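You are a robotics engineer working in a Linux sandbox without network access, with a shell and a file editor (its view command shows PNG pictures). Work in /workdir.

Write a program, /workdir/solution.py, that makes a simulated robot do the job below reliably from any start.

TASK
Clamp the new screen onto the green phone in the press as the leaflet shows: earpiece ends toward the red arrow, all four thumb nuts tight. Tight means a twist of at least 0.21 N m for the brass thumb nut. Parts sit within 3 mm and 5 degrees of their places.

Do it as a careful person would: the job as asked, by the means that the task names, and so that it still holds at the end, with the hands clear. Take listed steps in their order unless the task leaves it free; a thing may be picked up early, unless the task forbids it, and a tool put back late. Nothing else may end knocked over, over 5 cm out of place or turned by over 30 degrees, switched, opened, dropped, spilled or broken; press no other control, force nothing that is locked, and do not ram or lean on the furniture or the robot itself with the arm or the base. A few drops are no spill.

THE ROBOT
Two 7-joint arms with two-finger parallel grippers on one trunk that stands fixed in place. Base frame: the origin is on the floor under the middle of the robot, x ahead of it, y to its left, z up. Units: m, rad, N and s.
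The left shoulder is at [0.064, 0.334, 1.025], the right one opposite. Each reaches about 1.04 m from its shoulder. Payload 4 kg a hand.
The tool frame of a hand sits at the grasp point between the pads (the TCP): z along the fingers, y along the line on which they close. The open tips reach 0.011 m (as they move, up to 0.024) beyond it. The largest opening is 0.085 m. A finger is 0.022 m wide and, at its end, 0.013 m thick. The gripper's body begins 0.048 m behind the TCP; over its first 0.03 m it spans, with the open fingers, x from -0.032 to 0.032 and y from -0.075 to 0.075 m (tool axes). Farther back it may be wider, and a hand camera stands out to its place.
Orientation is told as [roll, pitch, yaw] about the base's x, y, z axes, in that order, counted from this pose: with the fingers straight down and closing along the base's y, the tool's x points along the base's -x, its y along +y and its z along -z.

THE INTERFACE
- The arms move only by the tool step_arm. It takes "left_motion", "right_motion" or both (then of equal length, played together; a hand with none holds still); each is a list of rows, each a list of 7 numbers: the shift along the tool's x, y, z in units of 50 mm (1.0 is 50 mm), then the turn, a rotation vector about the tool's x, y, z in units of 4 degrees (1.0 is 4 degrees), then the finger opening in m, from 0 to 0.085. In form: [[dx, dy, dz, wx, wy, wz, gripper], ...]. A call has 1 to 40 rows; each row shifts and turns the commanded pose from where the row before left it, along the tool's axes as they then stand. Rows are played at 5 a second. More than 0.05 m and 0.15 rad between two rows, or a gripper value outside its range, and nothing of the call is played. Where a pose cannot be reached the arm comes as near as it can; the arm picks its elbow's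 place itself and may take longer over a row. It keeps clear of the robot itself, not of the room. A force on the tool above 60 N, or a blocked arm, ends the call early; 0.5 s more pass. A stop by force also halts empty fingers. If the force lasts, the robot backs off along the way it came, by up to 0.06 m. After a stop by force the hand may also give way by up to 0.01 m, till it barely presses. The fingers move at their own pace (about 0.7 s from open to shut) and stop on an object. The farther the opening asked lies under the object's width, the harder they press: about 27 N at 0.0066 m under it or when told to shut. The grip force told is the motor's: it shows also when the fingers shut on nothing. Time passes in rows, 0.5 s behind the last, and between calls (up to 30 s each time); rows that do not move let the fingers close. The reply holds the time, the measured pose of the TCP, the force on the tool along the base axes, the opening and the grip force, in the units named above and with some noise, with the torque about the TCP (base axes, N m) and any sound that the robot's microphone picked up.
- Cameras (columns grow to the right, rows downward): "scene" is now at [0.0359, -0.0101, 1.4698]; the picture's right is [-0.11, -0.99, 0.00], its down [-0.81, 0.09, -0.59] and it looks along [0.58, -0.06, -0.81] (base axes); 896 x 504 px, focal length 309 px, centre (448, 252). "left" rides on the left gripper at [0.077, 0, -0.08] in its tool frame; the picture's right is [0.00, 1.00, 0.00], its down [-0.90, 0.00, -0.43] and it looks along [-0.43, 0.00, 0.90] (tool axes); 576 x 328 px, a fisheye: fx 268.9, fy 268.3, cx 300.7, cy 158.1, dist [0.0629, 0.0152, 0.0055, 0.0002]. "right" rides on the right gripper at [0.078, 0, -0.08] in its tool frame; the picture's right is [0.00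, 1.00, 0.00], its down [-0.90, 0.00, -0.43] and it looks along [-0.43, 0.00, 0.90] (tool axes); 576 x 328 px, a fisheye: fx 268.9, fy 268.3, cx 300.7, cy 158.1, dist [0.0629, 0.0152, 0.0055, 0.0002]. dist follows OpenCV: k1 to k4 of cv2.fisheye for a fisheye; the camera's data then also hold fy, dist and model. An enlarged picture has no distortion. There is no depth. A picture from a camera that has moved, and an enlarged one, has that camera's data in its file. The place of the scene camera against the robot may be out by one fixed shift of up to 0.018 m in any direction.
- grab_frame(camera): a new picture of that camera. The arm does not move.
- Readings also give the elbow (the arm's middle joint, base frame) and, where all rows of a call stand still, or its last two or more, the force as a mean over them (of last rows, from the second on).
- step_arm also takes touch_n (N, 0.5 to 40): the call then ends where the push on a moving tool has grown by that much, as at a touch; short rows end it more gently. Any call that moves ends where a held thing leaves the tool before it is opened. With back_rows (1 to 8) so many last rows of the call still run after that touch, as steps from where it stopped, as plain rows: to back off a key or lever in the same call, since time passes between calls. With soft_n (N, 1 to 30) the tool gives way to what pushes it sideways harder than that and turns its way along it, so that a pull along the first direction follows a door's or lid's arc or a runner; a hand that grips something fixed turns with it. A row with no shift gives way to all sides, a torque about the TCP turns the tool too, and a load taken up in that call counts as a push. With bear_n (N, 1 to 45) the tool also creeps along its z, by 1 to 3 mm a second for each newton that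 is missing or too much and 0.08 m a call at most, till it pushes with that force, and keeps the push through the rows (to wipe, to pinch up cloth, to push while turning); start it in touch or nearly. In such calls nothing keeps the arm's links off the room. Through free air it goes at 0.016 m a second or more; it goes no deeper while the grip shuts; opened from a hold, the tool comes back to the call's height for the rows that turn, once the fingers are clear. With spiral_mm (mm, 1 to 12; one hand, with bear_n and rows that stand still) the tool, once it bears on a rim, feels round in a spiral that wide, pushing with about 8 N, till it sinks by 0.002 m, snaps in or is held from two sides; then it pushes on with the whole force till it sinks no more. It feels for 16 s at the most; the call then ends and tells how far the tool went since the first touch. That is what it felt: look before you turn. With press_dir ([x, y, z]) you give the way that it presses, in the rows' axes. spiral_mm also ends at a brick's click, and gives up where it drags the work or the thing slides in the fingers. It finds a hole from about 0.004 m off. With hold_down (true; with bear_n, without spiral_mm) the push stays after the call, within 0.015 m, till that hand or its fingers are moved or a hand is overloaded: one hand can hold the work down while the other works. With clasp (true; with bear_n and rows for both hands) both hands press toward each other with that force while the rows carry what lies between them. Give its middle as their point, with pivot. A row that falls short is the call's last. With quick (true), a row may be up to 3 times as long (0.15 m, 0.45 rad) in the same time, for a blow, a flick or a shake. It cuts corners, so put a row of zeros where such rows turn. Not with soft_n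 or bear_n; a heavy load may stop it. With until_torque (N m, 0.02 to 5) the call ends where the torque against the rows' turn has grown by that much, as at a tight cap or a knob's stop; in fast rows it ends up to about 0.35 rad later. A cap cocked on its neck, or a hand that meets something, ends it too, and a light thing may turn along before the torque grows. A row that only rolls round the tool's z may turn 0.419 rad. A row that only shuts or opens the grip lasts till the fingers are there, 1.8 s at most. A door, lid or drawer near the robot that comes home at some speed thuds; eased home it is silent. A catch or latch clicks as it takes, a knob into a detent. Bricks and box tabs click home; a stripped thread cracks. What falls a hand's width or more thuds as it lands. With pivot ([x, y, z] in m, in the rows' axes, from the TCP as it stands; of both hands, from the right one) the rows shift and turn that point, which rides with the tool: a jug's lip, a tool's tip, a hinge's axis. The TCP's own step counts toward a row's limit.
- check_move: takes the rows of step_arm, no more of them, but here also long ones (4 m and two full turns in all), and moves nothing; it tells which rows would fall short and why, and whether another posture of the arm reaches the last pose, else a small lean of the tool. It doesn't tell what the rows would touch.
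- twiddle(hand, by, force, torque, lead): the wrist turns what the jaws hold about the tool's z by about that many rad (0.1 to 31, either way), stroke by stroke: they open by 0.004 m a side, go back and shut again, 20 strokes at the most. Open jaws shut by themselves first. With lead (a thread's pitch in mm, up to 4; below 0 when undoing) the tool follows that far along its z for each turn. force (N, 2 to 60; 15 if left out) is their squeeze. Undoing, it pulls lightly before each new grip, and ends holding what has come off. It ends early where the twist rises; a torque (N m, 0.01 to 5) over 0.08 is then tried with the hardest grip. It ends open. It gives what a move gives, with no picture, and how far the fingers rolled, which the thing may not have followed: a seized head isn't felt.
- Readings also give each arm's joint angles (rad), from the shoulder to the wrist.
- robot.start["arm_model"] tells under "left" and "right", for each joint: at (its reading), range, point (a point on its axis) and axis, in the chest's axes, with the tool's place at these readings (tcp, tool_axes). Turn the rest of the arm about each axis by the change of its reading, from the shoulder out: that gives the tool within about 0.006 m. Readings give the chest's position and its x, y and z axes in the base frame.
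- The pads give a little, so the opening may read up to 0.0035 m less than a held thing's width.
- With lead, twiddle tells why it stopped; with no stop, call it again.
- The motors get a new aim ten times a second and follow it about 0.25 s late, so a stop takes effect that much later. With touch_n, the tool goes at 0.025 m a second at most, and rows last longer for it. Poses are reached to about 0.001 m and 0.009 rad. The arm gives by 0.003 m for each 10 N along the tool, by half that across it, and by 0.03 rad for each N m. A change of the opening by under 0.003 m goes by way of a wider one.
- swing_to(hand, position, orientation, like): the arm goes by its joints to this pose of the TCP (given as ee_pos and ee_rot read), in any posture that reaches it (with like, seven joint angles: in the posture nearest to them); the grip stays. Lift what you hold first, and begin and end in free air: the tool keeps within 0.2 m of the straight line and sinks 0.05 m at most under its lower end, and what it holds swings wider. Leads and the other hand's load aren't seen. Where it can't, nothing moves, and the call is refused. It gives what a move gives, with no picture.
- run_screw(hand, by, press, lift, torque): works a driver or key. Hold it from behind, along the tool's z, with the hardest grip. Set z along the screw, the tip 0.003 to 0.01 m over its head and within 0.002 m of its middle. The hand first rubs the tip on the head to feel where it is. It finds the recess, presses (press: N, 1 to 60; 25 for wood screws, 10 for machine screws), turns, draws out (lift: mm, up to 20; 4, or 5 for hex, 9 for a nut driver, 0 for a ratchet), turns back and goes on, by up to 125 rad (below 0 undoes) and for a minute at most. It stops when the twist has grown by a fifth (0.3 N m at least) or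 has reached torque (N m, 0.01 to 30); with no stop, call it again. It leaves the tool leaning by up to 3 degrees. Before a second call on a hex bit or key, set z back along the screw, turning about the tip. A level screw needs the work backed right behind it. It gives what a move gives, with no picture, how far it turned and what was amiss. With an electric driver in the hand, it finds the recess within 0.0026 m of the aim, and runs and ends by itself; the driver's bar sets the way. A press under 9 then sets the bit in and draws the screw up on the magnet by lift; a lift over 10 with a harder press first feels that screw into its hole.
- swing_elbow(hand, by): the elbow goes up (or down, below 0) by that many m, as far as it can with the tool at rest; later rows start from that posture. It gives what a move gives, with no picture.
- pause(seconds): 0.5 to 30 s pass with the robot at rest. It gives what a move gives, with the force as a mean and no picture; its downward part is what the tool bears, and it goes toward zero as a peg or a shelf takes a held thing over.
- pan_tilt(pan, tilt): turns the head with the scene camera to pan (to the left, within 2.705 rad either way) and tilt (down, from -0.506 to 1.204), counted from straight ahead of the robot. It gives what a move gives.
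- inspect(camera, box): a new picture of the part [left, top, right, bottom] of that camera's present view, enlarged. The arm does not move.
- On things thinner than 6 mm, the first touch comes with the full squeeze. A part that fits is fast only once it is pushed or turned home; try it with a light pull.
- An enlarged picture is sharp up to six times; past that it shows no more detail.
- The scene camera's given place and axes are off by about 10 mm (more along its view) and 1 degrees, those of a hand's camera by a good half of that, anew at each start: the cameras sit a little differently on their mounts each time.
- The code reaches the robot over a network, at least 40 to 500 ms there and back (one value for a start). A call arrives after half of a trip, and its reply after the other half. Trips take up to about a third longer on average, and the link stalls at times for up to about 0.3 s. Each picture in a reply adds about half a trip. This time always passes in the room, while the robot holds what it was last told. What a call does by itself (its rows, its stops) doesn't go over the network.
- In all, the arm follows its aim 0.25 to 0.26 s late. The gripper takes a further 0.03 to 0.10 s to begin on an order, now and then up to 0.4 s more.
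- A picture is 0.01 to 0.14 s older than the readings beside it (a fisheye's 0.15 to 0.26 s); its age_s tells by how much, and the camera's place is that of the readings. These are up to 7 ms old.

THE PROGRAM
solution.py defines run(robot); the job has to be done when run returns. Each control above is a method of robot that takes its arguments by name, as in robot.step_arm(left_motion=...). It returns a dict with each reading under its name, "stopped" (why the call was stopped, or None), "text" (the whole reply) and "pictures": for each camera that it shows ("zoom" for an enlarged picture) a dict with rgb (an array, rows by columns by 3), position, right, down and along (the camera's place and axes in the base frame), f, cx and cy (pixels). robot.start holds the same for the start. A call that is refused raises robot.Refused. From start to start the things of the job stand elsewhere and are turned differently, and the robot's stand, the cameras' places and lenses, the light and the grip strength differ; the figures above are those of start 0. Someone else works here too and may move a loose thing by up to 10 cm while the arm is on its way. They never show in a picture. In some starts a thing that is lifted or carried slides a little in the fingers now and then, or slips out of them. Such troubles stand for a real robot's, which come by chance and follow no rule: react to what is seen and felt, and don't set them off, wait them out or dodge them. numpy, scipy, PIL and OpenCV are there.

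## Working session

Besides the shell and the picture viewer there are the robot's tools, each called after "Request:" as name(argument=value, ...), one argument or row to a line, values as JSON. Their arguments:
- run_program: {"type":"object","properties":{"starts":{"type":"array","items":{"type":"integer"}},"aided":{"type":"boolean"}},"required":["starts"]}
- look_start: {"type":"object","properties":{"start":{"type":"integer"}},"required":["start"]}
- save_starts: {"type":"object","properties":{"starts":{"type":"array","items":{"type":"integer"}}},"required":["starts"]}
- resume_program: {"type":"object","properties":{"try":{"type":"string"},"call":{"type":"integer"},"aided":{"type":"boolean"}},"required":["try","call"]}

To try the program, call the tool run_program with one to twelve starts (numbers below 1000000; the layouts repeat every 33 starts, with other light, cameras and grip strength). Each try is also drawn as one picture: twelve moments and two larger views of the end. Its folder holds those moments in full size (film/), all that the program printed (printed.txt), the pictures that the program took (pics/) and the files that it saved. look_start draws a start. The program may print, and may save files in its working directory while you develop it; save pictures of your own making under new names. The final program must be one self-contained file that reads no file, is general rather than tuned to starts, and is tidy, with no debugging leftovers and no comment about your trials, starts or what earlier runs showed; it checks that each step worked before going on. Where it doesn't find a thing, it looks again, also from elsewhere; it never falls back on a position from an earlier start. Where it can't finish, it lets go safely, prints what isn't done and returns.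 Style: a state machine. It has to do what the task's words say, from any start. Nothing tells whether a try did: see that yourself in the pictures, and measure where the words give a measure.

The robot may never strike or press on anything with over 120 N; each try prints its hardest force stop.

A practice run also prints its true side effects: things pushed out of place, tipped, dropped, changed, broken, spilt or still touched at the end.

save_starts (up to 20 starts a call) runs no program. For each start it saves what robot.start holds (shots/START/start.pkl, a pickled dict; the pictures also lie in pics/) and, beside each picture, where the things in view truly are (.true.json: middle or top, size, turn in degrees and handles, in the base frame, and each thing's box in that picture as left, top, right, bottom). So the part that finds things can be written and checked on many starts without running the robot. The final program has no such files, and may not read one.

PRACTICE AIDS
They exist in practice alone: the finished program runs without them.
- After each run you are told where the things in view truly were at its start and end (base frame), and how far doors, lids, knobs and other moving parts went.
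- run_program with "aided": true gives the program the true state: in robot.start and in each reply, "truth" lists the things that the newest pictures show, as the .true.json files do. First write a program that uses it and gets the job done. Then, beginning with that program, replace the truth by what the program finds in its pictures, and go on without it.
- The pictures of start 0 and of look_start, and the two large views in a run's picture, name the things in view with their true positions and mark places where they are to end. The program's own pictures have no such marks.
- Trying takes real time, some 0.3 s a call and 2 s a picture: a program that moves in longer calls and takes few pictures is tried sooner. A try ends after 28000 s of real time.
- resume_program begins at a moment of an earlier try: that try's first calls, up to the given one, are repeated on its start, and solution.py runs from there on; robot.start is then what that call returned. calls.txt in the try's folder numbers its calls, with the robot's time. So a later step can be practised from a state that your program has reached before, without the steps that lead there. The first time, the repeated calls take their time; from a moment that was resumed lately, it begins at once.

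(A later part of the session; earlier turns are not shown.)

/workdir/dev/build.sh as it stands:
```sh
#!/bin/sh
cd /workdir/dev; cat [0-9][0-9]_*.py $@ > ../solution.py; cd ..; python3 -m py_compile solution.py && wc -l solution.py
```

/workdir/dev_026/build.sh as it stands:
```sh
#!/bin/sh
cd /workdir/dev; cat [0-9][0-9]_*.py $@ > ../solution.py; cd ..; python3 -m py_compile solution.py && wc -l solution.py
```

Request:
run_program(
  starts=[34,38,43,47,51,52],
  aided=true,
)

```text
start 34: the program ran to its end; ended at 1622 s after 414 calls; force stops 0; side effects: none; picture: runs/045_start34/film.png
truly, at the start (base frame, m): orange rubber pad middle [0.522, -0.012, 0.753], turned 103.0 degrees; screenless green phone middle [0.46, -0.205, 0.753], turned 152.0 degrees; white-edged new screen middle [0.74, -0.121, 0.743], turned 2.0 degrees; orange rubber pad middle [0.787, 0.11, 0.744], turned -98.0 degrees; clear press plate middle [0.683, -0.313, 0.757], turned -104.0 degrees; brass thumb nut middle [0.508, -0.309, 0.747], turned -21.0 degrees; brass thumb nut middle [0.55, -0.414, 0.747], turned 58.0 degrees; brass thumb nut middle [0.564, -0.269, 0.747], turned 90.0 degrees; brass thumb nut middle [0.634, -0.432, 0.747], turned -11.0 degrees; flip phone middle [0.5, 0.245, 0.748], turned -86.0 degrees; travel charger middle [0.619, 0.244, 0.748], turned -96.0 degrees; earphones middle [0.715, 0.245, 0.748], turned -87.0 degrees
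truly, at the end (base frame, m): orange rubber pad middle [0.58, -0.165, 0.754], turned 90.0 degrees; screenless green phone middle [0.58, -0.165, 0.761], turned -90.0 degrees; white-edged new screen middle [0.58, -0.165, 0.765], turned -90.0 degrees; orange rubber pad middle [0.58, -0.166, 0.769], turned -90.0 degrees; clear press plate middle [0.581, -0.166, 0.789], turned 90.0 degrees; brass thumb nut middle [0.524, -0.213, 0.787], turned -42.0 degrees; brass thumb nut middle [0.636, -0.213, 0.787], turned -34.0 degrees; brass thumb nut middle [0.636, -0.117, 0.787], turned -173.0 degrees; brass thumb nut middle [0.524, -0.117, 0.787], turned -63.0 degrees; mailer right front ear middle [0.461, 0.43, 0.741], turned to -0.0 degrees (shut 90.0, open 0.0); flip phone middle [0.5, 0.245, 0.748], turned -86.0 degrees; mailer right inner wall middle [0.545, 0.358, 0.741], turned to 0.0 degrees (shut 90.0, open 0.0); mailer right wall top middle [0.545, 0.39, 0.741], turned to 0.0 degrees (shut 90.0, open 0.0); mailer right outer wall middle [0.545, 0.422, 0.741], turned to -0.0 degrees (shut 90.0, open 0.0); mailer front wall middle [0.46, 0.545, 0.741], turned to 0.0 degrees (shut 90.0, open 0.0); mailer middle [0.545, 0.545, 0.741], turned -90.0 degrees
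truly, parts that move: mailer right front ear turns from 90 (shut) to 0 (open) degrees: -0 at the start, -0 to -0 on the way, -0 at the end; mailer right inner wall turns from 90 (shut) to 0 (open) degrees: 0 at the start, 0 to 0 on the way, 0 at the end; mailer right wall top turns from 90 (shut) to 0 (open) degrees: 0 at the start, 0 to 0 on the way, 0 at the end; mailer right outer wall turns from 90 (shut) to 0 (open) degrees: -0 at the start, -0 to -0 on the way, -0 at the end; mailer front wall turns from 90 (shut) to 0 (open) degrees: 0 at the start, 0 to 0 on the way, 0 at the end; mailer right back ear turns from 90 (shut) to 0 (open) degrees: 0 at the start, 0 to 0 on the way, 0 at the end; mailer right lid wing turns from 90 (shut) to 0 (open) degrees: 0 at the start, 0 to 0 on the way, 0 at the end
@82 lower: the phone has left the fingers
@154 take: the plate did not come up
@414 Done: the press is loaded and its four nuts are tight.

start 38: the program ran to its end; ended at 1453 s after 361 calls; force stops 0; side effects: none; picture: runs/045_start38/film.png
truly, at the start (base frame, m): orange rubber pad middle [0.503, 0.131, 0.745], turned -165.0 degrees; screenless green phone middle [0.569, -0.067, 0.756], turned 101.0 degrees; white-edged new screen middle [0.668, -0.048, 0.753], turned -147.0 degrees; orange rubber pad middle [0.656, 0.139, 0.744], turned 115.0 degrees; clear press plate middle [0.688, -0.355, 0.757], turned 162.0 degrees; brass thumb nut middle [0.696, -0.155, 0.747], turned -1.0 degrees; brass thumb nut middle [0.552, -0.293, 0.747], turned 54.0 degrees; brass thumb nut middle [0.755, -0.099, 0.747], turned -89.0 degrees; brass thumb nut middle [0.499, -0.391, 0.747], turned -121.0 degrees; travel charger middle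 [0.619, 0.244, 0.748], turned -96.0 degrees; flip phone middle [0.5, 0.245, 0.748], turned -86.0 degrees; earphones middle [0.715, 0.245, 0.748], turned -87.0 degrees; mailer right inner wall middle [0.545, 0.358, 0.741], turned to 0.0 degrees (shut 90.0, open 0.0); mailer right wall top middle [0.545, 0.39, 0.741], turned to 0.0 degrees (shut 90.0, open 0.0)
truly, at the end (base frame, m): orange rubber pad middle [0.58, -0.164, 0.754], turned -90.0 degrees; screenless green phone middle [0.58, -0.165, 0.761], turned -90.0 degrees; white-edged new screen middle [0.58, -0.165, 0.765], turned -90.0 degrees; orange rubber pad middle [0.58, -0.165, 0.769], turned 90.0 degrees; clear press plate middle [0.58, -0.164, 0.789], turned 90.0 degrees; brass thumb nut middle [0.636, -0.117, 0.787], turned 22.0 degrees; brass thumb nut middle [0.524, -0.213, 0.787], turned -13.0 degrees; brass thumb nut middle [0.636, -0.213, 0.787], turned -83.0 degrees; brass thumb nut middle [0.524, -0.117, 0.787], turned -97.0 degrees; mailer right front ear middle [0.461, 0.43, 0.741], turned to -0.0 degrees (shut 90.0, open 0.0); flip phone middle [0.5, 0.245, 0.748], turned -86.0 degrees; mailer right inner wall middle [0.545, 0.358, 0.741], turned to 0.0 degrees (shut 90.0, open 0.0); mailer right wall top middle [0.545, 0.39, 0.741], turned to 0.0 degrees (shut 90.0, open 0.0); mailer right outer wall middle [0.545, 0.422, 0.741], turned to -0.0 degrees (shut 90.0, open 0.0); mailer front wall middle [0.46, 0.545, 0.741], turned to 0.0 degrees (shut 90.0, open 0.0); mailer middle [0.545, 0.545, 0.741], turned -90.0 degrees
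truly, parts that move: mailer right inner wall turns from 90 (shut) to 0 (open) degrees: 0 at the start, 0 to 0 on the way, 0 at the end; mailer right wall top turns from 90 (shut) to 0 (open) degrees: 0 at the start, 0 to 0 on the way, 0 at the end; mailer right front ear turns from 90 (shut) to 0 (open) degrees: -0 at the start, -0 to -0 on the way, -0 at the end; mailer right outer wall turns from 90 (shut) to 0 (open) degrees: -0 at the start, -0 to -0 on the way, -0 at the end; mailer front wall turns from 90 (shut) to 0 (open) degrees: 0 at the start, 0 to 0 on the way, 0 at the end; mailer right back ear turns from 90 (shut) to 0 (open) degrees: 0 at the start, 0 to 0 on the way, 0 at the end
@361 Done: the press is loaded and its four nuts are tight.

start 43: the program ran to its end; ended at 1749 s after 413 calls; force stops 0; side effects: none; picture: runs/045_start43/film.png
truly, at the start (base frame, m): orange rubber pad middle [0.465, 0.091, 0.751], turned -90.0 degrees; screenless green phone middle [0.568, -0.058, 0.756], turned 17.0 degrees; white-edged new screen middle [0.73, -0.133, 0.747], turned -132.0 degrees; orange rubber pad middle [0.777, 0.121, 0.744], turned -96.0 degrees; clear press plate middle [0.661, -0.368, 0.757], turned 88.0 degrees; brass thumb nut middle [0.537, -0.311, 0.747], turned -77.0 degrees; brass thumb nut middle [0.452, -0.129, 0.747], turned -19.0 degrees; brass thumb nut middle [0.456, -0.207, 0.747], turned -163.0 degrees; brass thumb nut middle [0.752, -0.244, 0.747], turned -122.0 degrees; flip phone middle [0.5, 0.245, 0.748], turned -86.0 degrees; travel charger middle [0.619, 0.244, 0.748], turned -96.0 degrees
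truly, at the end (base frame, m): orange rubber pad middle [0.58, -0.165, 0.754], turned -90.0 degrees; screenless green phone middle [0.58, -0.165, 0.761], turned -90.0 degrees; white-edged new screen middle [0.579, -0.165, 0.765], turned -90.0 degrees; orange rubber pad middle [0.58, -0.165, 0.769], turned -90.0 degrees; clear press plate middle [0.581, -0.164, 0.789], turned 90.0 degrees; brass thumb nut middle [0.636, -0.213, 0.787], turned -102.0 degrees; brass thumb nut middle [0.524, -0.117, 0.787], turned -4.0 degrees; brass thumb nut middle [0.524, -0.213, 0.787], turned 178.0 degrees; brass thumb nut middle [0.636, -0.117, 0.787], turned -42.0 degrees; mailer right front ear middle [0.461, 0.43, 0.741], turned to -0.0 degrees (shut 90.0, open 0.0); flip phone middle [0.5, 0.245, 0.748], turned -86.0 degrees; mailer right inner wall middle [0.545, 0.359, 0.741], turned to 0.0 degrees (shut 90.0, open 0.0); mailer right wall top middle [0.545, 0.39, 0.741], turned to 0.0 degrees (shut 90.0, open 0.0); mailer right outer wall middle [0.545, 0.423, 0.741], turned to -0.0 degrees (shut 90.0, open 0.0); mailer front wall middle [0.46, 0.545, 0.741], turned to 0.0 degrees (shut 90.0, open 0.0); mailer middle [0.545, 0.545, 0.741], turned -90.0 degrees
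truly, parts that move: mailer right front ear turns from 90 (shut) to 0 (open) degrees: -0 at the start, -0 to -0 on the way, -0 at the end; mailer right inner wall turns from 90 (shut) to 0 (open) degrees: 0 at the start, 0 to 0 on the way, 0 at the end; mailer right wall top turns from 90 (shut) to 0 (open) degrees: 0 at the start, 0 to 0 on the way, 0 at the end; mailer right outer wall turns from 90 (shut) to 0 (open) degrees: -0 at the start, -0 to -0 on the way, -0 at the end; mailer front wall turns from 90 (shut) to 0 (open) degrees: 0 at the start, 0 to 0 on the way, 0 at the end; mailer right lid wing turns from 90 (shut) to 0 (open) degrees: 0 at the start, 0 to 0 on the way, 0 at the end; mailer right back ear turns from 90 (shut) to 0 (open) degrees: 0 at the start, 0 to 0 on the way, 0 at the end
@413 Done: the press is loaded and its four nuts are tight.

start 47: the program ran to its end; ended at 1844 s after 401 calls; force stops 0; side effects: none; picture: runs/045_start47/film.png
truly, at the start (base frame, m): orange rubber pad middle [0.445, 0.04, 0.753], turned -82.0 degrees; screenless green phone middle [0.361, -0.099, 0.752], turned -62.0 degrees; white-edged new screen middle [0.596, -0.051, 0.753], turned 178.0 degrees; orange rubber pad middle [0.604, 0.086, 0.753], turned 117.0 degrees; clear press plate middle [0.506, -0.336, 0.757], turned 0.0 degrees; brass thumb nut middle [0.624, -0.213, 0.747], turned 136.0 degrees; brass thumb nut middle [0.349, -0.449, 0.747], turned -141.0 degrees; brass thumb nut middle [0.65, -0.154, 0.747], turned -12.0 degrees; brass thumb nut middle [0.385, -0.362, 0.747], turned 135.0 degrees; flip phone middle [0.4, 0.245, 0.748], turned -86.0 degrees; travel charger middle [0.519, 0.244, 0.748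], turned -96.0 degrees; earphones middle [0.615, 0.245, 0.748], turned -87.0 degrees
truly, at the end (base frame, m): orange rubber pad middle [0.48, -0.165, 0.754], turned -90.0 degrees; screenless green phone middle [0.48, -0.166, 0.761], turned -90.0 degrees; white-edged new screen middle [0.48, -0.166, 0.765], turned -90.0 degrees; orange rubber pad middle [0.48, -0.166, 0.769], turned 90.0 degrees; clear press plate middle [0.481, -0.165, 0.789], turned -90.0 degrees; brass thumb nut middle [0.536, -0.213, 0.787], turned 110.0 degrees; brass thumb nut middle [0.424, -0.117, 0.787], turned 0.0 degrees; brass thumb nut middle [0.536, -0.117, 0.787], turned -121.0 degrees; brass thumb nut middle [0.424, -0.213, 0.787], turned 110.0 degrees; mailer right front ear middle [0.361, 0.43, 0.741], turned to -0.0 degrees (shut 90.0, open 0.0); mailer right inner wall middle [0.445, 0.358, 0.741], turned to 0.0 degrees (shut 90.0, open 0.0); mailer right wall top middle [0.445, 0.39, 0.741], turned to 0.0 degrees (shut 90.0, open 0.0); flip phone middle [0.4, 0.245, 0.748], turned -86.0 degrees; mailer right outer wall middle [0.445, 0.422, 0.741], turned to -0.0 degrees (shut 90.0, open 0.0); mailer front wall middle [0.36, 0.545, 0.741], turned to 0.0 degrees (shut 90.0, open 0.0); travel charger middle [0.519, 0.244, 0.748], turned -96.0 degrees
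truly, parts that move: mailer right front ear turns from 90 (shut) to 0 (open) degrees: -0 at the start, -0 to -0 on the way, -0 at the end; mailer right inner wall turns from 90 (shut) to 0 (open) degrees: 0 at the start, 0 to 0 on the way, 0 at the end; mailer right wall top turns from 90 (shut) to 0 (open) degrees: 0 at the start, 0 to 0 on the way, 0 at the end; mailer right outer wall turns from 90 (shut) to 0 (open) degrees: -0 at the start, -0 to -0 on the way, -0 at the end; mailer front wall turns from 90 (shut) to 0 (open) degrees: 0 at the start, 0 to 0 on the way, 0 at the end; mailer right back ear turns from 90 (shut) to 0 (open) degrees: 0 at the start, 0 to 0 on the way, 0 at the end
@42 carry: stopped (right hand): the held thing left the tool; the commanded pose is now the measured one
@401 Done: the press is loaded and its four nuts are tight.

start 51: the program ran to its end; ended at 1675 s after 461 calls; force stops 0; side effects: none; picture: runs/045_start51/film.png
truly, at the start (base frame, m): orange rubber pad middle [0.56, -0.107, 0.745], turned -1.0 degrees; screenless green phone middle [0.499, -0.257, 0.744], turned 3.0 degrees; white-edged new screen middle [0.748, -0.198, 0.751], turned 2.0 degrees; orange rubber pad middle [0.791, -0.034, 0.745], turned 179.0 degrees; clear press plate middle [0.748, -0.478, 0.757], turned -12.0 degrees; brass thumb nut middle [0.61, -0.382, 0.747], turned -1.0 degrees; brass thumb nut middle [0.748, -0.31, 0.747], turned -58.0 degrees; brass thumb nut middle [0.53, -0.386, 0.747], turned 75.0 degrees; brass thumb nut middle [0.558, -0.436, 0.747], turned 6.0 degrees; flip phone middle [0.55, 0.145, 0.748], turned -86.0 degrees; travel charger middle [0.669, 0.144, 0.748], turned -96.0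 degrees; mailer right inner wall middle [0.595, 0.259, 0.741], turned to 0.0 degrees (shut 90.0, open 0.0); earphones middle [0.765, 0.145, 0.748], turned -87.0 degrees; mailer right wall top middle [0.595, 0.29, 0.741], turned to 0.0 degrees (shut 90.0, open 0.0)
truly, at the end (base frame, m): orange rubber pad middle [0.63, -0.265, 0.754], turned -90.0 degrees; screenless green phone middle [0.63, -0.264, 0.761], turned -90.0 degrees; white-edged new screen middle [0.63, -0.264, 0.765], turned -90.0 degrees; orange rubber pad middle [0.631, -0.265, 0.769], turned 90.0 degrees; clear press plate middle [0.63, -0.265, 0.789], turned -90.0 degrees; brass thumb nut middle [0.574, -0.313, 0.787], turned -81.0 degrees; brass thumb nut middle [0.686, -0.217, 0.787], turned -36.0 degrees; brass thumb nut middle [0.686, -0.313, 0.787], turned 52.0 degrees; brass thumb nut middle [0.574, -0.217, 0.787], turned -20.0 degrees; mailer right front ear middle [0.511, 0.33, 0.741], turned to -0.0 degrees (shut 90.0, open 0.0); mailer front wall middle [0.51, 0.445, 0.741], turned to 0.0 degrees (shut 90.0, open 0.0); mailer right outer wall middle [0.595, 0.323, 0.741], turned to -0.0 degrees (shut 90.0, open 0.0); mailer left front ear middle [0.511, 0.56, 0.741], turned to -0.0 degrees (shut 90.0, open 0.0); mailer right wall top middle [0.595, 0.29, 0.741], turned to 0.0 degrees (shut 90.0, open 0.0); mailer middle [0.595, 0.445, 0.741], turned -90.0 degrees; mailer right inner wall middle [0.595, 0.259, 0.741], turned to 0.0 degrees (shut 90.0, open 0.0)
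truly, parts that move: mailer right inner wall turns from 90 (shut) to 0 (open) degrees: 0 at the start, 0 to 0 on the way, 0 at the end; mailer right wall top turns from 90 (shut) to 0 (open) degrees: 0 at the start, 0 to 0 on the way, 0 at the end; mailer right front ear turns from 90 (shut) to 0 (open) degrees: -0 at the start, -0 to -0 on the way, -0 at the end; mailer front wall turns from 90 (shut) to 0 (open) degrees: 0 at the start, 0 to 0 on the way, 0 at the end; mailer right outer wall turns from 90 (shut) to 0 (open) degrees: -0 at the start, -0 to -0 on the way, -0 at the end; mailer left front ear turns from 90 (shut) to 0 (open) degrees: -0 at the start, -0 to -0 on the way, -0 at the end; mailer right lid wing turns from 90 (shut) to 0 (open) degrees: 0 at the start, 0 to 0 on the way, 0 at the end; mailer right back ear turns from 90 (shut) to 0 (open) degrees: 0 at the start, 0 to 0 on the way, 0 at the end
@73 take: the phone did not come up
@92 carry: stopped (right hand): the held thing left the tool; the commanded pose is now the measured one
@461 Done: the press is loaded and its four nuts are tight.

start 52: the program ran to its end; ended at 1559 s after 407 calls; force stops 0; side effects: none; picture: runs/045_start52/film.png
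truly, at the start (base frame, m): orange rubber pad middle [0.502, 0.097, 0.748], turned -160.0 degrees; screenless green phone middle [0.465, -0.059, 0.755], turned -151.0 degrees; white-edged new screen middle [0.678, -0.048, 0.752], turned 65.0 degrees; orange rubber pad middle [0.695, 0.048, 0.753], turned -46.0 degrees; clear press plate middle [0.695, -0.325, 0.757], turned -174.0 degrees; brass thumb nut middle [0.714, -0.179, 0.747], turned 171.0 degrees; brass thumb nut middle [0.492, -0.419, 0.747], turned 55.0 degrees; brass thumb nut middle [0.558, -0.359, 0.747], turned -11.0 degrees; brass thumb nut middle [0.446, -0.214, 0.747], turned 102.0 degrees; flip phone middle [0.5, 0.245, 0.748], turned -86.0 degrees; travel charger middle [0.619, 0.244, 0.748], turned -96.0 degrees; earphones middle [0.715, 0.245, 0.748], turned -87.0 degrees; mailer right inner wall middle [0.545, 0.358, 0.741], turned to 0.0 degrees (shut 90.0, open 0.0); mailer right wall top middle [0.545, 0.39, 0.741], turned to 0.0 degrees (shut 90.0, open 0.0); leaflet middle [0.884, -0.034, 0.873], turned -92.0 degrees; mailer right outer wall middle [0.545, 0.422, 0.741], turned to -0.0 degrees (shut 90.0, open 0.0)
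truly, at the end (base frame, m): orange rubber pad middle [0.58, -0.165, 0.769], turned -90.0 degrees; screenless green phone middle [0.58, -0.165, 0.761], turned -90.0 degrees; white-edged new screen middle [0.58, -0.165, 0.765], turned -90.0 degrees; orange rubber pad middle [0.58, -0.165, 0.754], turned -90.0 degrees; clear press plate middle [0.58, -0.165, 0.789], turned -90.0 degrees; brass thumb nut middle [0.636, -0.117, 0.787], turned 43.0 degrees; brass thumb nut middle [0.524, -0.117, 0.787], turned 18.0 degrees; brass thumb nut middle [0.636, -0.213, 0.787], turned -35.0 degrees; brass thumb nut middle [0.524, -0.213, 0.787], turned 80.0 degrees; mailer right front ear middle [0.461, 0.43, 0.741], turned to -0.0 degrees (shut 90.0, open 0.0); flip phone middle [0.5, 0.245, 0.748], turned -86.0 degrees; mailer right inner wall middle [0.545, 0.358, 0.741], turned to 0.0 degrees (shut 90.0, open 0.0); mailer right wall top middle [0.545, 0.39, 0.741], turned to 0.0 degrees (shut 90.0, open 0.0); mailer right outer wall middle [0.545, 0.422, 0.741], turned to -0.0 degrees (shut 90.0, open 0.0); mailer front wall middle [0.46, 0.545, 0.741], turned to 0.0 degrees (shut 90.0, open 0.0); mailer middle [0.545, 0.545, 0.741], turned -90.0 degrees
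truly, parts that move: mailer right inner wall turns from 90 (shut) to 0 (open) degrees: 0 at the start, 0 to 0 on the way, 0 at the end; mailer right wall top turns from 90 (shut) to 0 (open) degrees: 0 at the start, 0 to 0 on the way, 0 at the end; mailer right outer wall turns from 90 (shut) to 0 (open) degrees: -0 at the start, -0 to -0 on the way, -0 at the end; mailer right front ear turns from 90 (shut) to 0 (open) degrees: -0 at the start, -0 to -0 on the way, -0 at the end; mailer front wall turns from 90 (shut) to 0 (open) degrees: 0 at the start, 0 to 0 on the way, 0 at the end
@80 lower: the screen has left the fingers
@95 take: the screen is not between the fingers
@135 carry: stopped (right hand): the held thing left the tool; the commanded pose is now the measured one
@407 Done: the press is loaded and its four nuts are tight.
```

```bash
cd /workdir/runs; for d in 045_*; do echo == $d; grep -E "REFUSED|blocked|SOUND" $d/log.txt | cut -c1-170 | sort | uniq -c | sort -rn | head -6; grep -E "twiddle" $d/log.txt | grep -v STOP | tail -4 | cut -c1-70; done; cd ../dev; ./build.sh; awk 'length>120' ../solution.py; python3 t_unused.py; sed -n 1,40p ../solution.py
```

```text
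== 045_start34
[372 1531s] twiddle 8.2 tq 0.37 -> 0.37 rolled 1.152 | m0.99 [ 636.41 
[384 1558s] twiddle 10.5 tq 0.37 -> 0.37 rolled 0.367 | m1.00 [ 525.03
[396 1585s] twiddle 12.3 tq 0.37 -> 0.37 rolled 0.192 | m1.00 [ 637.09
[408 1611s] twiddle 9.9 tq 0.37 -> 0.37 rolled 0.192 | m0.99 [ 524.65 
== 045_start38
[319 1356s] twiddle 8.7 tq 0.37 -> 0.37 rolled 0.192 | m0.99 [ 636.12 
[331 1384s] twiddle 11.9 tq 0.37 -> 0.37 rolled 0.367 | m1.00 [ 524.74
[343 1414s] twiddle 11.2 tq 0.37 -> 0.37 rolled 0.541 | m1.00 [ 636.47
[355 1442s] twiddle 9.0 tq 0.37 -> 0.37 rolled 0.192 | m0.97 [ 524.43 
== 045_start43
[384 1608s] twiddle 7.9 tq 0.33 -> 0.33 rolled 3.613 | m1.00 [ 635.73 
[396 1691s] twiddle 11.0 tq 0.37 -> 0.00 rolled 9.425 | m1.00 [ 524.58
[401 1710s] twiddle 7.8 tq 0.33 -> 0.00 rolled 0.0 | m1.00 [ 523.66 -1
[406 1737s] twiddle 7.0 tq 0.29 -> 0.29 rolled 1.361 | m1.00 [ 524.29 
== 045_start47
[373 1703s] twiddle 10.1 tq 0.33 -> 0.00 rolled 7.121 | m1.00 [ 535.54
[378 1717s] twiddle 9.2 tq 0.29 -> 0.29 rolled 0.035 | m1.00 [ 536.03 
[390 1787s] twiddle 9.3 tq 0.37 -> 0.00 rolled 9.285 | m0.99 [ 424.32 
[395 1834s] twiddle 5.8 tq 0.33 -> 0.33 rolled 3.508 | m0.99 [ 423.98 
== 045_start51
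[419 1583s] twiddle 7.8 tq 0.37 -> 0.37 rolled 0.192 | m0.97 [ 686.03 
[431 1606s] twiddle 9.4 tq 0.37 -> 0.37 rolled 0.192 | m1.00 [ 573.54 
[443 1630s] twiddle 10.0 tq 0.37 -> 0.37 rolled 0.297 | m1.00 [ 686.63
[455 1666s] twiddle 4.3 tq 0.37 -> 0.37 rolled 1.606 | m0.99 [ 573.56 
== 045_start52
[365 1461s] twiddle 8.2 tq 0.37 -> 0.37 rolled 1.937 | m0.99 [ 636.33 
[377 1496s] twiddle 12.1 tq 0.37 -> 0.37 rolled 1.326 | m1.00 [ 524.88
[389 1525s] twiddle 11.1 tq 0.37 -> 0.37 rolled 0.192 | m1.00 [ 636.67
[401 1549s] twiddle 9.2 tq 0.37 -> 0.37 rolled 0.367 | m0.99 [ 524.39 
2088 solution.py
attrs never read set()
likely_places unused {'layer'}
  no doc shows
undefined set()
"""Loads the screen press in the leaflet's order (pad, phone, screen, pad, plate) and tightens its four nuts.

Things are found by fitting their known outlines to enlarged pictures from the hand cameras.
The work itself is the state machine `Job` at the end of the file.
"""
import itertools
import re

import cv2
import numpy as np
from scipy.optimize import least_squares
from scipy.spatial.transform import Rotation

MM = 0.001
UP = np.array([0.0, 0.0, 1.0])
DOWNWARD = np.diag([-1.0, 1.0, -1.0])


# ---------------------------------------------------------------- geometry

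def unit(v):
    return v / np.linalg.norm(v, axis=-1, keepdims=True)


def turn(axis, degrees):
    return Rotation.from_euler(axis, degrees, degrees=True).as_matrix()


def spin(vector):
    return Rotation.from_rotvec(vector).as_matrix()


def spin_between(a, b):
    """The rotation vector (base axes) that takes the axes a to the axes b."""
    return Rotation.from_matrix(b @ a.T).as_rotvec()


def degrees_between(a, b):
    return float(np.degrees(np.arccos(np.clip(unit(a) @ unit(b), -1, 1))))
```

```bash
cd /workdir/runs; tail -22 045_start43/log.txt | cut -c1-260; grep -E "force [0-9]" 045_start43/log.txt | head -3;  grep -E "force [0-9]" 045_start47/log.txt | head -3
```

```text
[350 1414s] twiddle 7.0 tq 0.33 -> 0.00 rolled 7.034 | m0.99 [ 636.16 -117.2   787.12] tilt 0.1 | true [ 636. -117.  787.] tilt 0 yaw -40.0 press m0.59
    STOP twiddle the twist at the wrist rose to the torque asked for
[355 1438s] twiddle 7.3 tq 0.29 -> 0.29 rolled 0.279 | m0.97 [ 636.   -117.    787.17] tilt 0.4 | true [ 636. -117.  787.] tilt 0 yaw -42.0 press m0.50
[359 1441s] turn_nut m1.00 [ 636.68 -116.3   788.05] tilt 0.2 | true [ 636. -117.  787.] tilt 0 yaw -42.0
[359 1441s] choose nut carry r c0.0 y-180 p0 r0.0 x0,0 z3.6 o40 goal [ 524.04 -116.77  788.42]
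    STOP twiddle the twist at the wrist rose to the torque asked for
[367 1476s] twiddle 9.7 tq 0.37 -> 0.37 rolled 2.199 | m1.00 [ 525.09 -212.75  787.66] tilt 0.1 | true [ 524. -213.  787.] tilt 0 yaw -171.0 press m0.54
[371 1479s] turn_nut m1.00 [ 523.76 -212.88  786.83] tilt 0.3 | true [ 524. -213.  787.] tilt 0 yaw 178.0
[371 1479s] choose nut carry r c0.0 y-180 p0 r0.0 x0,0 z3.6 o40 goal [ 524.04 -116.77  788.42]
[379 1558s] twiddle 11.5 tq 0.37 -> 0.00 rolled 10.489 | m1.00 [ 636.64 -212.86  788.01] tilt 0.2 | true [ 636. -213.  787.] tilt 0 yaw -86.0 press m0.64
    STOP twiddle the twist at the wrist rose to the torque asked for
[384 1608s] twiddle 7.9 tq 0.33 -> 0.33 rolled 3.613 | m1.00 [ 635.73 -212.22  787.29] tilt 0.3 | true [ 636. -213.  787.] tilt 0 yaw -101.0 press m0.39
[388 1612s] turn_nut m0.97 [ 636.15 -212.92  786.99] tilt 0.0 | true [ 636. -213.  787.] tilt 0 yaw -102.0
[388 1612s] choose nut carry r c0.0 y-180 p0 r0.0 x0,0 z3.6 o40 goal [ 524.04 -116.77  788.42]
[396 1691s] twiddle 11.0 tq 0.37 -> 0.00 rolled 9.425 | m1.00 [ 524.58 -116.84  787.91] tilt 0.1 | true [ 524. -117.  787.] tilt 0 yaw 16.0 press m0.60
    STOP twiddle the grip shut on nothing
[401 1710s] twiddle 7.8 tq 0.33 -> 0.00 rolled 0.0 | m1.00 [ 523.66 -116.7   787.28] tilt 0.1 | true [ 524. -117.  787.] tilt 0 yaw 1.0 press m0.85
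    STOP twiddle the twist at the wrist rose to the torque asked for
[406 1737s] twiddle 7.0 tq 0.29 -> 0.29 rolled 1.361 | m1.00 [ 524.29 -116.82  787.11] tilt 0.1 | true [ 524. -117.  787.] tilt 0 yaw -4.0 press m0.60
[410 1740s] turn_nut m0.99 [ 523.95 -117.    787.08] tilt 0.2 | true [ 524. -117.  787.] tilt 0 yaw -4.0
[410 1740s] choose None
Done: the press is loaded and its four nuts are tight.
[41 135s] take width 59.2 force 21
[56 163s] take width 58.0 force 20
[71 189s] take width 59.5 force 21
[41 137s] take width 59.1 force 28
[61 205s] take width 59.3 force 24
[81 240s] take width 58.7 force 24
```

Request:
run_program(
  starts=[20,21,22,23,24,25],
)

```text
start 20: the program ran to its end; ended at 1285 s after 347 calls; force stops 0; side effects: none; picture: runs/046_start20/film.png
truly, at the start (base frame, m): orange rubber pad middle [0.465, -0.002, 0.745], turned -10.0 degrees; screenless green phone middle [0.542, -0.145, 0.755], turned -110.0 degrees; white-edged new screen middle [0.635, -0.057, 0.751], turned 18.0 degrees; orange rubber pad middle [0.607, 0.072, 0.742], turned -87.0 degrees; clear press plate middle [0.534, -0.424, 0.757], turned -11.0 degrees; brass thumb nut middle [0.663, -0.225, 0.747], turned 36.0 degrees; brass thumb nut middle [0.42, -0.303, 0.747], turned 91.0 degrees; brass thumb nut middle [0.403, -0.458, 0.747], turned 97.0 degrees; brass thumb nut middle [0.411, -0.242, 0.747], turned 101.0 degrees; flip phone middle [0.45, 0.145, 0.748], turned -86.0 degrees; travel charger middle [0.569, 0.144, 0.748], turned -96.0 degrees; mailer right inner wall middle [0.495, 0.258, 0.741], turned to 0.0 degrees (shut 90.0, open 0.0); mailer right wall top middle [0.495, 0.29, 0.741], turned to 0.0 degrees (shut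 90.0, open 0.0); earphones middle [0.665, 0.145, 0.748], turned -87.0 degrees; mailer right front ear middle [0.411, 0.33, 0.741], turned to -0.0 degrees (shut 90.0, open 0.0); mailer right outer wall middle [0.495, 0.322, 0.741], turned to -0.0 degrees (shut 90.0, open 0.0)
truly, at the end (base frame, m): orange rubber pad middle [0.53, -0.265, 0.754], turned -90.0 degrees; screenless green phone middle [0.53, -0.265, 0.761], turned -90.0 degrees; white-edged new screen middle [0.53, -0.265, 0.765], turned -90.0 degrees; orange rubber pad middle [0.53, -0.265, 0.769], turned -90.0 degrees; clear press plate middle [0.53, -0.265, 0.789], turned -90.0 degrees; brass thumb nut middle [0.586, -0.217, 0.787], turned 15.0 degrees; brass thumb nut middle [0.474, -0.313, 0.787], turned 74.0 degrees; brass thumb nut middle [0.474, -0.217, 0.787], turned 80.0 degrees; brass thumb nut middle [0.586, -0.313, 0.787], turned 77.0 degrees; mailer right front ear middle [0.411, 0.33, 0.741], turned to -0.0 degrees (shut 90.0, open 0.0); mailer front wall middle [0.41, 0.445, 0.741], turned to 0.0 degrees (shut 90.0, open 0.0); mailer right outer wall middle [0.495, 0.322, 0.741], turned to -0.0 degrees (shut 90.0, open 0.0); mailer right wall top middle [0.495, 0.29, 0.741], turned to 0.0 degrees (shut 90.0, open 0.0); mailer middle [0.495, 0.445, 0.741], turned -90.0 degrees; mailer right inner wall middle [0.495, 0.258, 0.741], turned to 0.0 degrees (shut 90.0, open 0.0); mailer left front ear middle [0.411, 0.56, 0.741], turned to -0.0 degrees (shut 90.0, open 0.0)
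truly, parts that move: mailer right inner wall turns from 90 (shut) to 0 (open) degrees: 0 at the start, 0 to 0 on the way, 0 at the end; mailer right wall top turns from 90 (shut) to 0 (open) degrees: 0 at the start, 0 to 0 on the way, 0 at the end; mailer right front ear turns from 90 (shut) to 0 (open) degrees: -0 at the start, -0 to -0 on the way, -0 at the end; mailer right outer wall turns from 90 (shut) to 0 (open) degrees: -0 at the start, -0 to -0 on the way, -0 at the end; mailer front wall turns from 90 (shut) to 0 (open) degrees: 0 at the start, 0 to 0 on the way, 0 at the end; mailer left front ear turns from 90 (shut) to 0 (open) degrees: -0 at the start, -0 to -0 on the way, -0 at the end; mailer right back ear turns from 90 (shut) to 0 (open) degrees: 0 at the start, 0 to 0 on the way, 0 at the end
Done: the press is loaded and its four nuts are tight.

start 21: the program ran to its end; ended at 1472 s after 363 calls; force stops 0; side effects: none; picture: runs/046_start21/film.png
truly, at the start (base frame, m): orange rubber pad middle [0.357, 0.062, 0.751], turned -167.0 degrees; screenless green phone middle [0.352, -0.114, 0.746], turned -15.0 degrees; white-edged new screen middle [0.599, -0.109, 0.75], turned -169.0 degrees; orange rubber pad middle [0.591, 0.15, 0.744], turned 62.0 degrees; clear press plate middle [0.589, -0.368, 0.757], turned -59.0 degrees; brass thumb nut middle [0.388, -0.336, 0.747], turned -38.0 degrees; brass thumb nut middle [0.441, -0.44, 0.747], turned 50.0 degrees; brass thumb nut middle [0.446, -0.321, 0.747], turned 100.0 degrees; brass thumb nut middle [0.66, -0.215, 0.747], turned 147.0 degrees; flip phone middle [0.4, 0.245, 0.748], turned -86.0 degrees; travel charger middle [0.519, 0.244, 0.748],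 turned -96.0 degrees; earphones middle [0.615, 0.245, 0.748], turned -87.0 degrees; mailer right inner wall middle [0.445, 0.359, 0.741], turned to 0.0 degrees (shut 90.0, open 0.0)
truly, at the end (base frame, m): orange rubber pad middle [0.48, -0.165, 0.754], turned -90.0 degrees; screenless green phone middle [0.48, -0.164, 0.761], turned -90.0 degrees; white-edged new screen middle [0.48, -0.165, 0.765], turned -90.0 degrees; orange rubber pad middle [0.481, -0.165, 0.769], turned 90.0 degrees; clear press plate middle [0.48, -0.164, 0.789], turned -90.0 degrees; brass thumb nut middle [0.536, -0.213, 0.787], turned -60.0 degrees; brass thumb nut middle [0.424, -0.117, 0.787], turned -3.0 degrees; brass thumb nut middle [0.424, -0.213, 0.787], turned 82.0 degrees; brass thumb nut middle [0.536, -0.117, 0.787], turned 2.0 degrees; mailer right front ear middle [0.361, 0.43, 0.741], turned to -0.0 degrees (shut 90.0, open 0.0); mailer right inner wall middle [0.445, 0.359, 0.741], turned to 0.0 degrees (shut 90.0, open 0.0); mailer right wall top middle [0.445, 0.39, 0.741], turned to 0.0 degrees (shut 90.0, open 0.0); flip phone middle [0.4, 0.245, 0.748], turned -86.0 degrees; mailer right outer wall middle [0.445, 0.423, 0.741], turned to -0.0 degrees (shut 90.0, open 0.0); mailer front wall middle [0.36, 0.545, 0.741], turned to 0.0 degrees (shut 90.0, open 0.0); travel charger middle [0.519, 0.244, 0.748], turned -96.0 degrees
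truly, parts that move: mailer right inner wall turns from 90 (shut) to 0 (open) degrees: 0 at the start, 0 to 0 on the way, 0 at the end; mailer right front ear turns from 90 (shut) to 0 (open) degrees: -0 at the start, -0 to -0 on the way, -0 at the end; mailer right wall top turns from 90 (shut) to 0 (open) degrees: 0 at the start, 0 to 0 on the way, 0 at the end; mailer right outer wall turns from 90 (shut) to 0 (open) degrees: -0 at the start, -0 to -0 on the way, -0 at the end; mailer front wall turns from 90 (shut) to 0 (open) degrees: 0 at the start, 0 to 0 on the way, 0 at the end; mailer right back ear turns from 90 (shut) to 0 (open) degrees: 0 at the start, 0 to 0 on the way, 0 at the end; mailer right lid wing turns from 90 (shut) to 0 (open) degrees: 0 at the start, 0 to 0 on the way, 0 at the end
Done: the press is loaded and its four nuts are tight.

start 22: the program ran to its end; ended at 1886 s after 435 calls; force stops 0; side effects: none; picture: runs/046_start22/film.png
truly, at the start (base frame, m): orange rubber pad middle [0.555, 0.105, 0.75], turned 100.0 degrees; screenless green phone middle [0.637, -0.186, 0.756], turned 151.0 degrees; white-edged new screen middle [0.738, -0.103, 0.75], turned 53.0 degrees; orange rubber pad middle [0.727, 0.129, 0.745], turned -51.0 degrees; clear press plate middle [0.746, -0.357, 0.757], turned -97.0 degrees; brass thumb nut middle [0.783, -0.209, 0.747], turned 178.0 degrees; brass thumb nut middle [0.525, -0.399, 0.747], turned -15.0 degrees; brass thumb nut middle [0.499, -0.214, 0.747], turned 19.0 degrees; brass thumb nut middle [0.504, -0.292, 0.747], turned 54.0 degrees; flip phone middle [0.55, 0.245, 0.748], turned -86.0 degrees; travel charger middle [0.669, 0.244, 0.748], turned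 -96.0 degrees
truly, at the end (base frame, m): orange rubber pad middle [0.63, -0.164, 0.754], turned 90.0 degrees; screenless green phone middle [0.631, -0.165, 0.761], turned -90.0 degrees; white-edged new screen middle [0.631, -0.165, 0.765], turned -90.0 degrees; orange rubber pad middle [0.631, -0.165, 0.769], turned -90.0 degrees; clear press plate middle [0.629, -0.165, 0.789], turned -90.0 degrees; brass thumb nut middle [0.686, -0.117, 0.787], turned 35.0 degrees; brass thumb nut middle [0.574, -0.117, 0.787], turned 9.0 degrees; brass thumb nut middle [0.574, -0.213, 0.787], turned -11.0 degrees; brass thumb nut middle [0.686, -0.213, 0.787], turned 77.0 degrees; mailer right front ear middle [0.511, 0.43, 0.741], turned to -0.0 degrees (shut 90.0, open 0.0); flip phone middle [0.55, 0.245, 0.748], turned -86.0 degrees; mailer front wall middle [0.51, 0.545, 0.741], turned to 0.0 degrees (shut 90.0, open 0.0); mailer right inner wall middle [0.595, 0.359, 0.741], turned to 0.0 degrees (shut 90.0, open 0.0); mailer right wall top middle [0.595, 0.39, 0.741], turned to 0.0 degrees (shut 90.0, open 0.0); mailer right outer wall middle [0.595, 0.423, 0.741], turned to -0.0 degrees (shut 90.0, open 0.0)
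truly, parts that move: mailer right front ear turns from 90 (shut) to 0 (open) degrees: -0 at the start, -0 to -0 on the way, -0 at the end; mailer front wall turns from 90 (shut) to 0 (open) degrees: 0 at the start, 0 to 0 on the way, 0 at the end; mailer right inner wall turns from 90 (shut) to 0 (open) degrees: 0 at the start, 0 to 0 on the way, 0 at the end; mailer right wall top turns from 90 (shut) to 0 (open) degrees: 0 at the start, 0 to 0 on the way, 0 at the end; mailer right outer wall turns from 90 (shut) to 0 (open) degrees: -0 at the start, -0 to -0 on the way, -0 at the end; mailer right back ear turns from 90 (shut) to 0 (open) degrees: 0 at the start, 0 to 0 on the way, 0 at the end
take: the nut is not between the fingers
Done: the press is loaded and its four nuts are tight.

start 23: the program ran to its end; ended at 1652 s after 364 calls; force stops 0; side effects: none; picture: runs/046_start23/film.png
truly, at the start (base frame, m): orange rubber pad middle [0.452, 0.083, 0.748], turned -11.0 degrees; screenless green phone middle [0.745, 0.03, 0.747], turned 179.0 degrees; white-edged new screen middle [0.673, -0.095, 0.752], turned 89.0 degrees; orange rubber pad middle [0.64, 0.089, 0.744], turned -162.0 degrees; clear press plate middle [0.662, -0.382, 0.757], turned 12.0 degrees; brass thumb nut middle [0.454, -0.216, 0.747], turned 92.0 degrees; brass thumb nut middle [0.534, -0.358, 0.747], turned 84.0 degrees; brass thumb nut middle [0.436, -0.271, 0.747], turned 63.0 degrees; brass thumb nut middle [0.699, -0.227, 0.747], turned 15.0 degrees; flip phone middle [0.5, 0.195, 0.748], turned -86.0 degrees; travel charger middle [0.619, 0.194, 0.748], turned -96.0 degrees; mailer right inner wall middle [0.545, 0.308, 0.741], turned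 to 0.0 degrees (shut 90.0, open 0.0); earphones middle [0.715, 0.195, 0.748], turned -87.0 degrees; mailer right wall top middle [0.545, 0.34, 0.741], turned to 0.0 degrees (shut 90.0, open 0.0); mailer right front ear middle [0.461, 0.38, 0.741], turned to -0.0 degrees (shut 90.0, open 0.0); mailer right outer wall middle [0.545, 0.372, 0.741], turned to -0.0 degrees (shut 90.0, open 0.0)
truly, at the end (base frame, m): orange rubber pad middle [0.581, -0.215, 0.769], turned -90.0 degrees; screenless green phone middle [0.58, -0.215, 0.761], turned -90.0 degrees; white-edged new screen middle [0.58, -0.214, 0.765], turned -90.0 degrees; orange rubber pad middle [0.58, -0.214, 0.754], turned -90.0 degrees; clear press plate middle [0.579, -0.215, 0.789], turned 90.0 degrees; brass thumb nut middle [0.524, -0.263, 0.787], turned 75.0 degrees; brass thumb nut middle [0.636, -0.263, 0.787], turned 59.0 degrees; brass thumb nut middle [0.524, -0.167, 0.787], turned 93.0 degrees; brass thumb nut middle [0.636, -0.167, 0.787], turned 25.0 degrees; mailer right front ear middle [0.461, 0.38, 0.741], turned to -0.0 degrees (shut 90.0, open 0.0); mailer front wall middle [0.46, 0.495, 0.741], turned to 0.0 degrees (shut 90.0, open 0.0); mailer right outer wall middle [0.545, 0.372, 0.741], turned to -0.0 degrees (shut 90.0, open 0.0); mailer right wall top middle [0.545, 0.34, 0.741], turned to 0.0 degrees (shut 90.0, open 0.0); mailer right inner wall middle [0.545, 0.308, 0.741], turned to 0.0 degrees (shut 90.0, open 0.0); flip phone middle [0.5, 0.195, 0.748], turned -86.0 degrees; mailer middle [0.545, 0.495, 0.741], turned -90.0 degrees
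truly, parts that move: mailer right inner wall turns from 90 (shut) to 0 (open) degrees: 0 at the start, 0 to 0 on the way, 0 at the end; mailer right wall top turns from 90 (shut) to 0 (open) degrees: 0 at the start, 0 to 0 on the way, 0 at the end; mailer right front ear turns from 90 (shut) to 0 (open) degrees: -0 at the start, -0 to -0 on the way, -0 at the end; mailer right outer wall turns from 90 (shut) to 0 (open) degrees: -0 at the start, -0 to -0 on the way, -0 at the end; mailer front wall turns from 90 (shut) to 0 (open) degrees: 0 at the start, 0 to 0 on the way, 0 at the end; mailer right back ear turns from 90 (shut) to 0 (open) degrees: 0 at the start, 0 to 0 on the way, 0 at the end; mailer right lid wing turns from 90 (shut) to 0 (open) degrees: 0 at the start, 0 to 0 on the way, 0 at the end
Done: the press is loaded and its four nuts are tight.

start 24: the program ran to its end; ended at 1280 s after 345 calls; force stops 0; side effects: none; picture: runs/046_start24/film.png
truly, at the start (base frame, m): orange rubber pad middle [0.473, 0.036, 0.751], turned 37.0 degrees; screenless green phone middle [0.414, -0.114, 0.754], turned -61.0 degrees; white-edged new screen middle [0.656, -0.15, 0.749], turned -55.0 degrees; orange rubber pad middle [0.639, -0.012, 0.752], turned -13.0 degrees; clear press plate middle [0.573, -0.426, 0.757], turned -78.0 degrees; brass thumb nut middle [0.555, -0.134, 0.747], turned -36.0 degrees; brass thumb nut middle [0.594, -0.295, 0.747], turned 80.0 degrees; brass thumb nut middle [0.393, -0.474, 0.747], turned 112.0 degrees; brass thumb nut middle [0.441, -0.379, 0.747], turned 156.0 degrees; flip phone middle [0.45, 0.195, 0.748], turned -86.0 degrees; travel charger middle [0.569, 0.194, 0.748],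 turned -96.0 degrees; mailer right inner wall middle [0.495, 0.308, 0.741], turned to 0.0 degrees (shut 90.0, open 0.0)
truly, at the end (base frame, m): orange rubber pad middle [0.53, -0.216, 0.769], turned 90.0 degrees; screenless green phone middle [0.53, -0.215, 0.761], turned -90.0 degrees; white-edged new screen middle [0.53, -0.215, 0.765], turned -90.0 degrees; orange rubber pad middle [0.53, -0.215, 0.754], turned -90.0 degrees; clear press plate middle [0.53, -0.215, 0.789], turned -90.0 degrees; brass thumb nut middle [0.586, -0.167, 0.787], turned -104.0 degrees; brass thumb nut middle [0.586, -0.263, 0.787], turned -35.0 degrees; brass thumb nut middle [0.474, -0.167, 0.787], turned 58.0 degrees; brass thumb nut middle [0.474, -0.263, 0.787], turned 134.0 degrees; mailer right front ear middle [0.411, 0.38, 0.741], turned to -0.0 degrees (shut 90.0, open 0.0); mailer front wall middle [0.41, 0.495, 0.741], turned to 0.0 degrees (shut 90.0, open 0.0); mailer right outer wall middle [0.495, 0.372, 0.741], turned to -0.0 degrees (shut 90.0, open 0.0); mailer right wall top middle [0.495, 0.34, 0.741], turned to 0.0 degrees (shut 90.0, open 0.0); mailer right inner wall middle [0.495, 0.308, 0.741], turned to 0.0 degrees (shut 90.0, open 0.0); flip phone middle [0.45, 0.195, 0.748], turned -86.0 degrees; mailer middle [0.495, 0.495, 0.741], turned -90.0 degrees
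truly, parts that move: mailer right inner wall turns from 90 (shut) to 0 (open) degrees: 0 at the start, 0 to 0 on the way, 0 at the end; mailer right front ear turns from 90 (shut) to 0 (open) degrees: -0 at the start, -0 to -0 on the way, -0 at the end; mailer front wall turns from 90 (shut) to 0 (open) degrees: 0 at the start, 0 to 0 on the way, 0 at the end; mailer right outer wall turns from 90 (shut) to 0 (open) degrees: -0 at the start, -0 to -0 on the way, -0 at the end; mailer right wall top turns from 90 (shut) to 0 (open) degrees: 0 at the start, 0 to 0 on the way, 0 at the end
Done: the press is loaded and its four nuts are tight.

start 25: the program ran to its end; ended at 1602 s after 420 calls; force stops 0; side effects: none; picture: runs/046_start25/film.png
truly, at the start (base frame, m): orange rubber pad middle [0.445, 0.11, 0.748], turned -121.0 degrees; screenless green phone middle [0.425, -0.106, 0.754], turned -41.0 degrees; white-edged new screen middle [0.637, -0.06, 0.75], turned 51.0 degrees; orange rubber pad middle [0.678, 0.088, 0.75], turned 76.0 degrees; clear press plate middle [0.53, -0.313, 0.757], turned 88.0 degrees; brass thumb nut middle [0.39, -0.222, 0.747], turned -116.0 degrees; brass thumb nut middle [0.381, -0.288, 0.747], turned -162.0 degrees; brass thumb nut middle [0.686, -0.162, 0.747], turned 83.0 degrees; brass thumb nut middle [0.435, -0.436, 0.747], turned 167.0 degrees; flip phone middle [0.45, 0.245, 0.748], turned -86.0 degrees; travel charger middle [0.569, 0.244, 0.748], turned -96.0 degrees
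truly, at the end (base frame, m): orange rubber pad middle [0.53, -0.164, 0.754], turned -90.0 degrees; screenless green phone middle [0.531, -0.164, 0.761], turned -90.0 degrees; white-edged new screen middle [0.53, -0.165, 0.765], turned -90.0 degrees; orange rubber pad middle [0.53, -0.165, 0.769], turned 90.0 degrees; clear press plate middle [0.531, -0.166, 0.789], turned 90.0 degrees; brass thumb nut middle [0.474, -0.213, 0.787], turned -135.0 degrees; brass thumb nut middle [0.586, -0.213, 0.787], turned 175.0 degrees; brass thumb nut middle [0.586, -0.117, 0.787], turned -103.0 degrees; brass thumb nut middle [0.474, -0.117, 0.787], turned 121.0 degrees; mailer right front ear middle [0.411, 0.43, 0.741], turned to -0.0 degrees (shut 90.0, open 0.0); flip phone middle [0.45, 0.245, 0.748], turned -86.0 degrees; mailer right inner wall middle [0.495, 0.359, 0.741], turned to 0.0 degrees (shut 90.0, open 0.0); mailer right wall top middle [0.495, 0.39, 0.741], turned to 0.0 degrees (shut 90.0, open 0.0); mailer right outer wall middle [0.495, 0.423, 0.741], turned to -0.0 degrees (shut 90.0, open 0.0); mailer front wall middle [0.41, 0.545, 0.741], turned to 0.0 degrees (shut 90.0, open 0.0); travel charger middle [0.569, 0.244, 0.748], turned -96.0 degrees
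truly, parts that move: mailer right front ear turns from 90 (shut) to 0 (open) degrees: -0 at the start, -0 to -0 on the way, -0 at the end; mailer right inner wall turns from 90 (shut) to 0 (open) degrees: 0 at the start, 0 to 0 on the way, 0 at the end; mailer right wall top turns from 90 (shut) to 0 (open) degrees: 0 at the start, 0 to 0 on the way, 0 at the end; mailer right outer wall turns from 90 (shut) to 0 (open) degrees: -0 at the start, -0 to -0 on the way, -0 at the end; mailer front wall turns from 90 (shut) to 0 (open) degrees: 0 at the start, 0 to 0 on the way, 0 at the end; mailer right back ear turns from 90 (shut) to 0 (open) degrees: 0 at the start, 0 to 0 on the way, 0 at the end; mailer right lid wing turns from 90 (shut) to 0 (open) degrees: 0 at the start, 0 to 0 on the way, 0 at the end
take: the nut is not between the fingers
Done: the press is loaded and its four nuts are tight.
```

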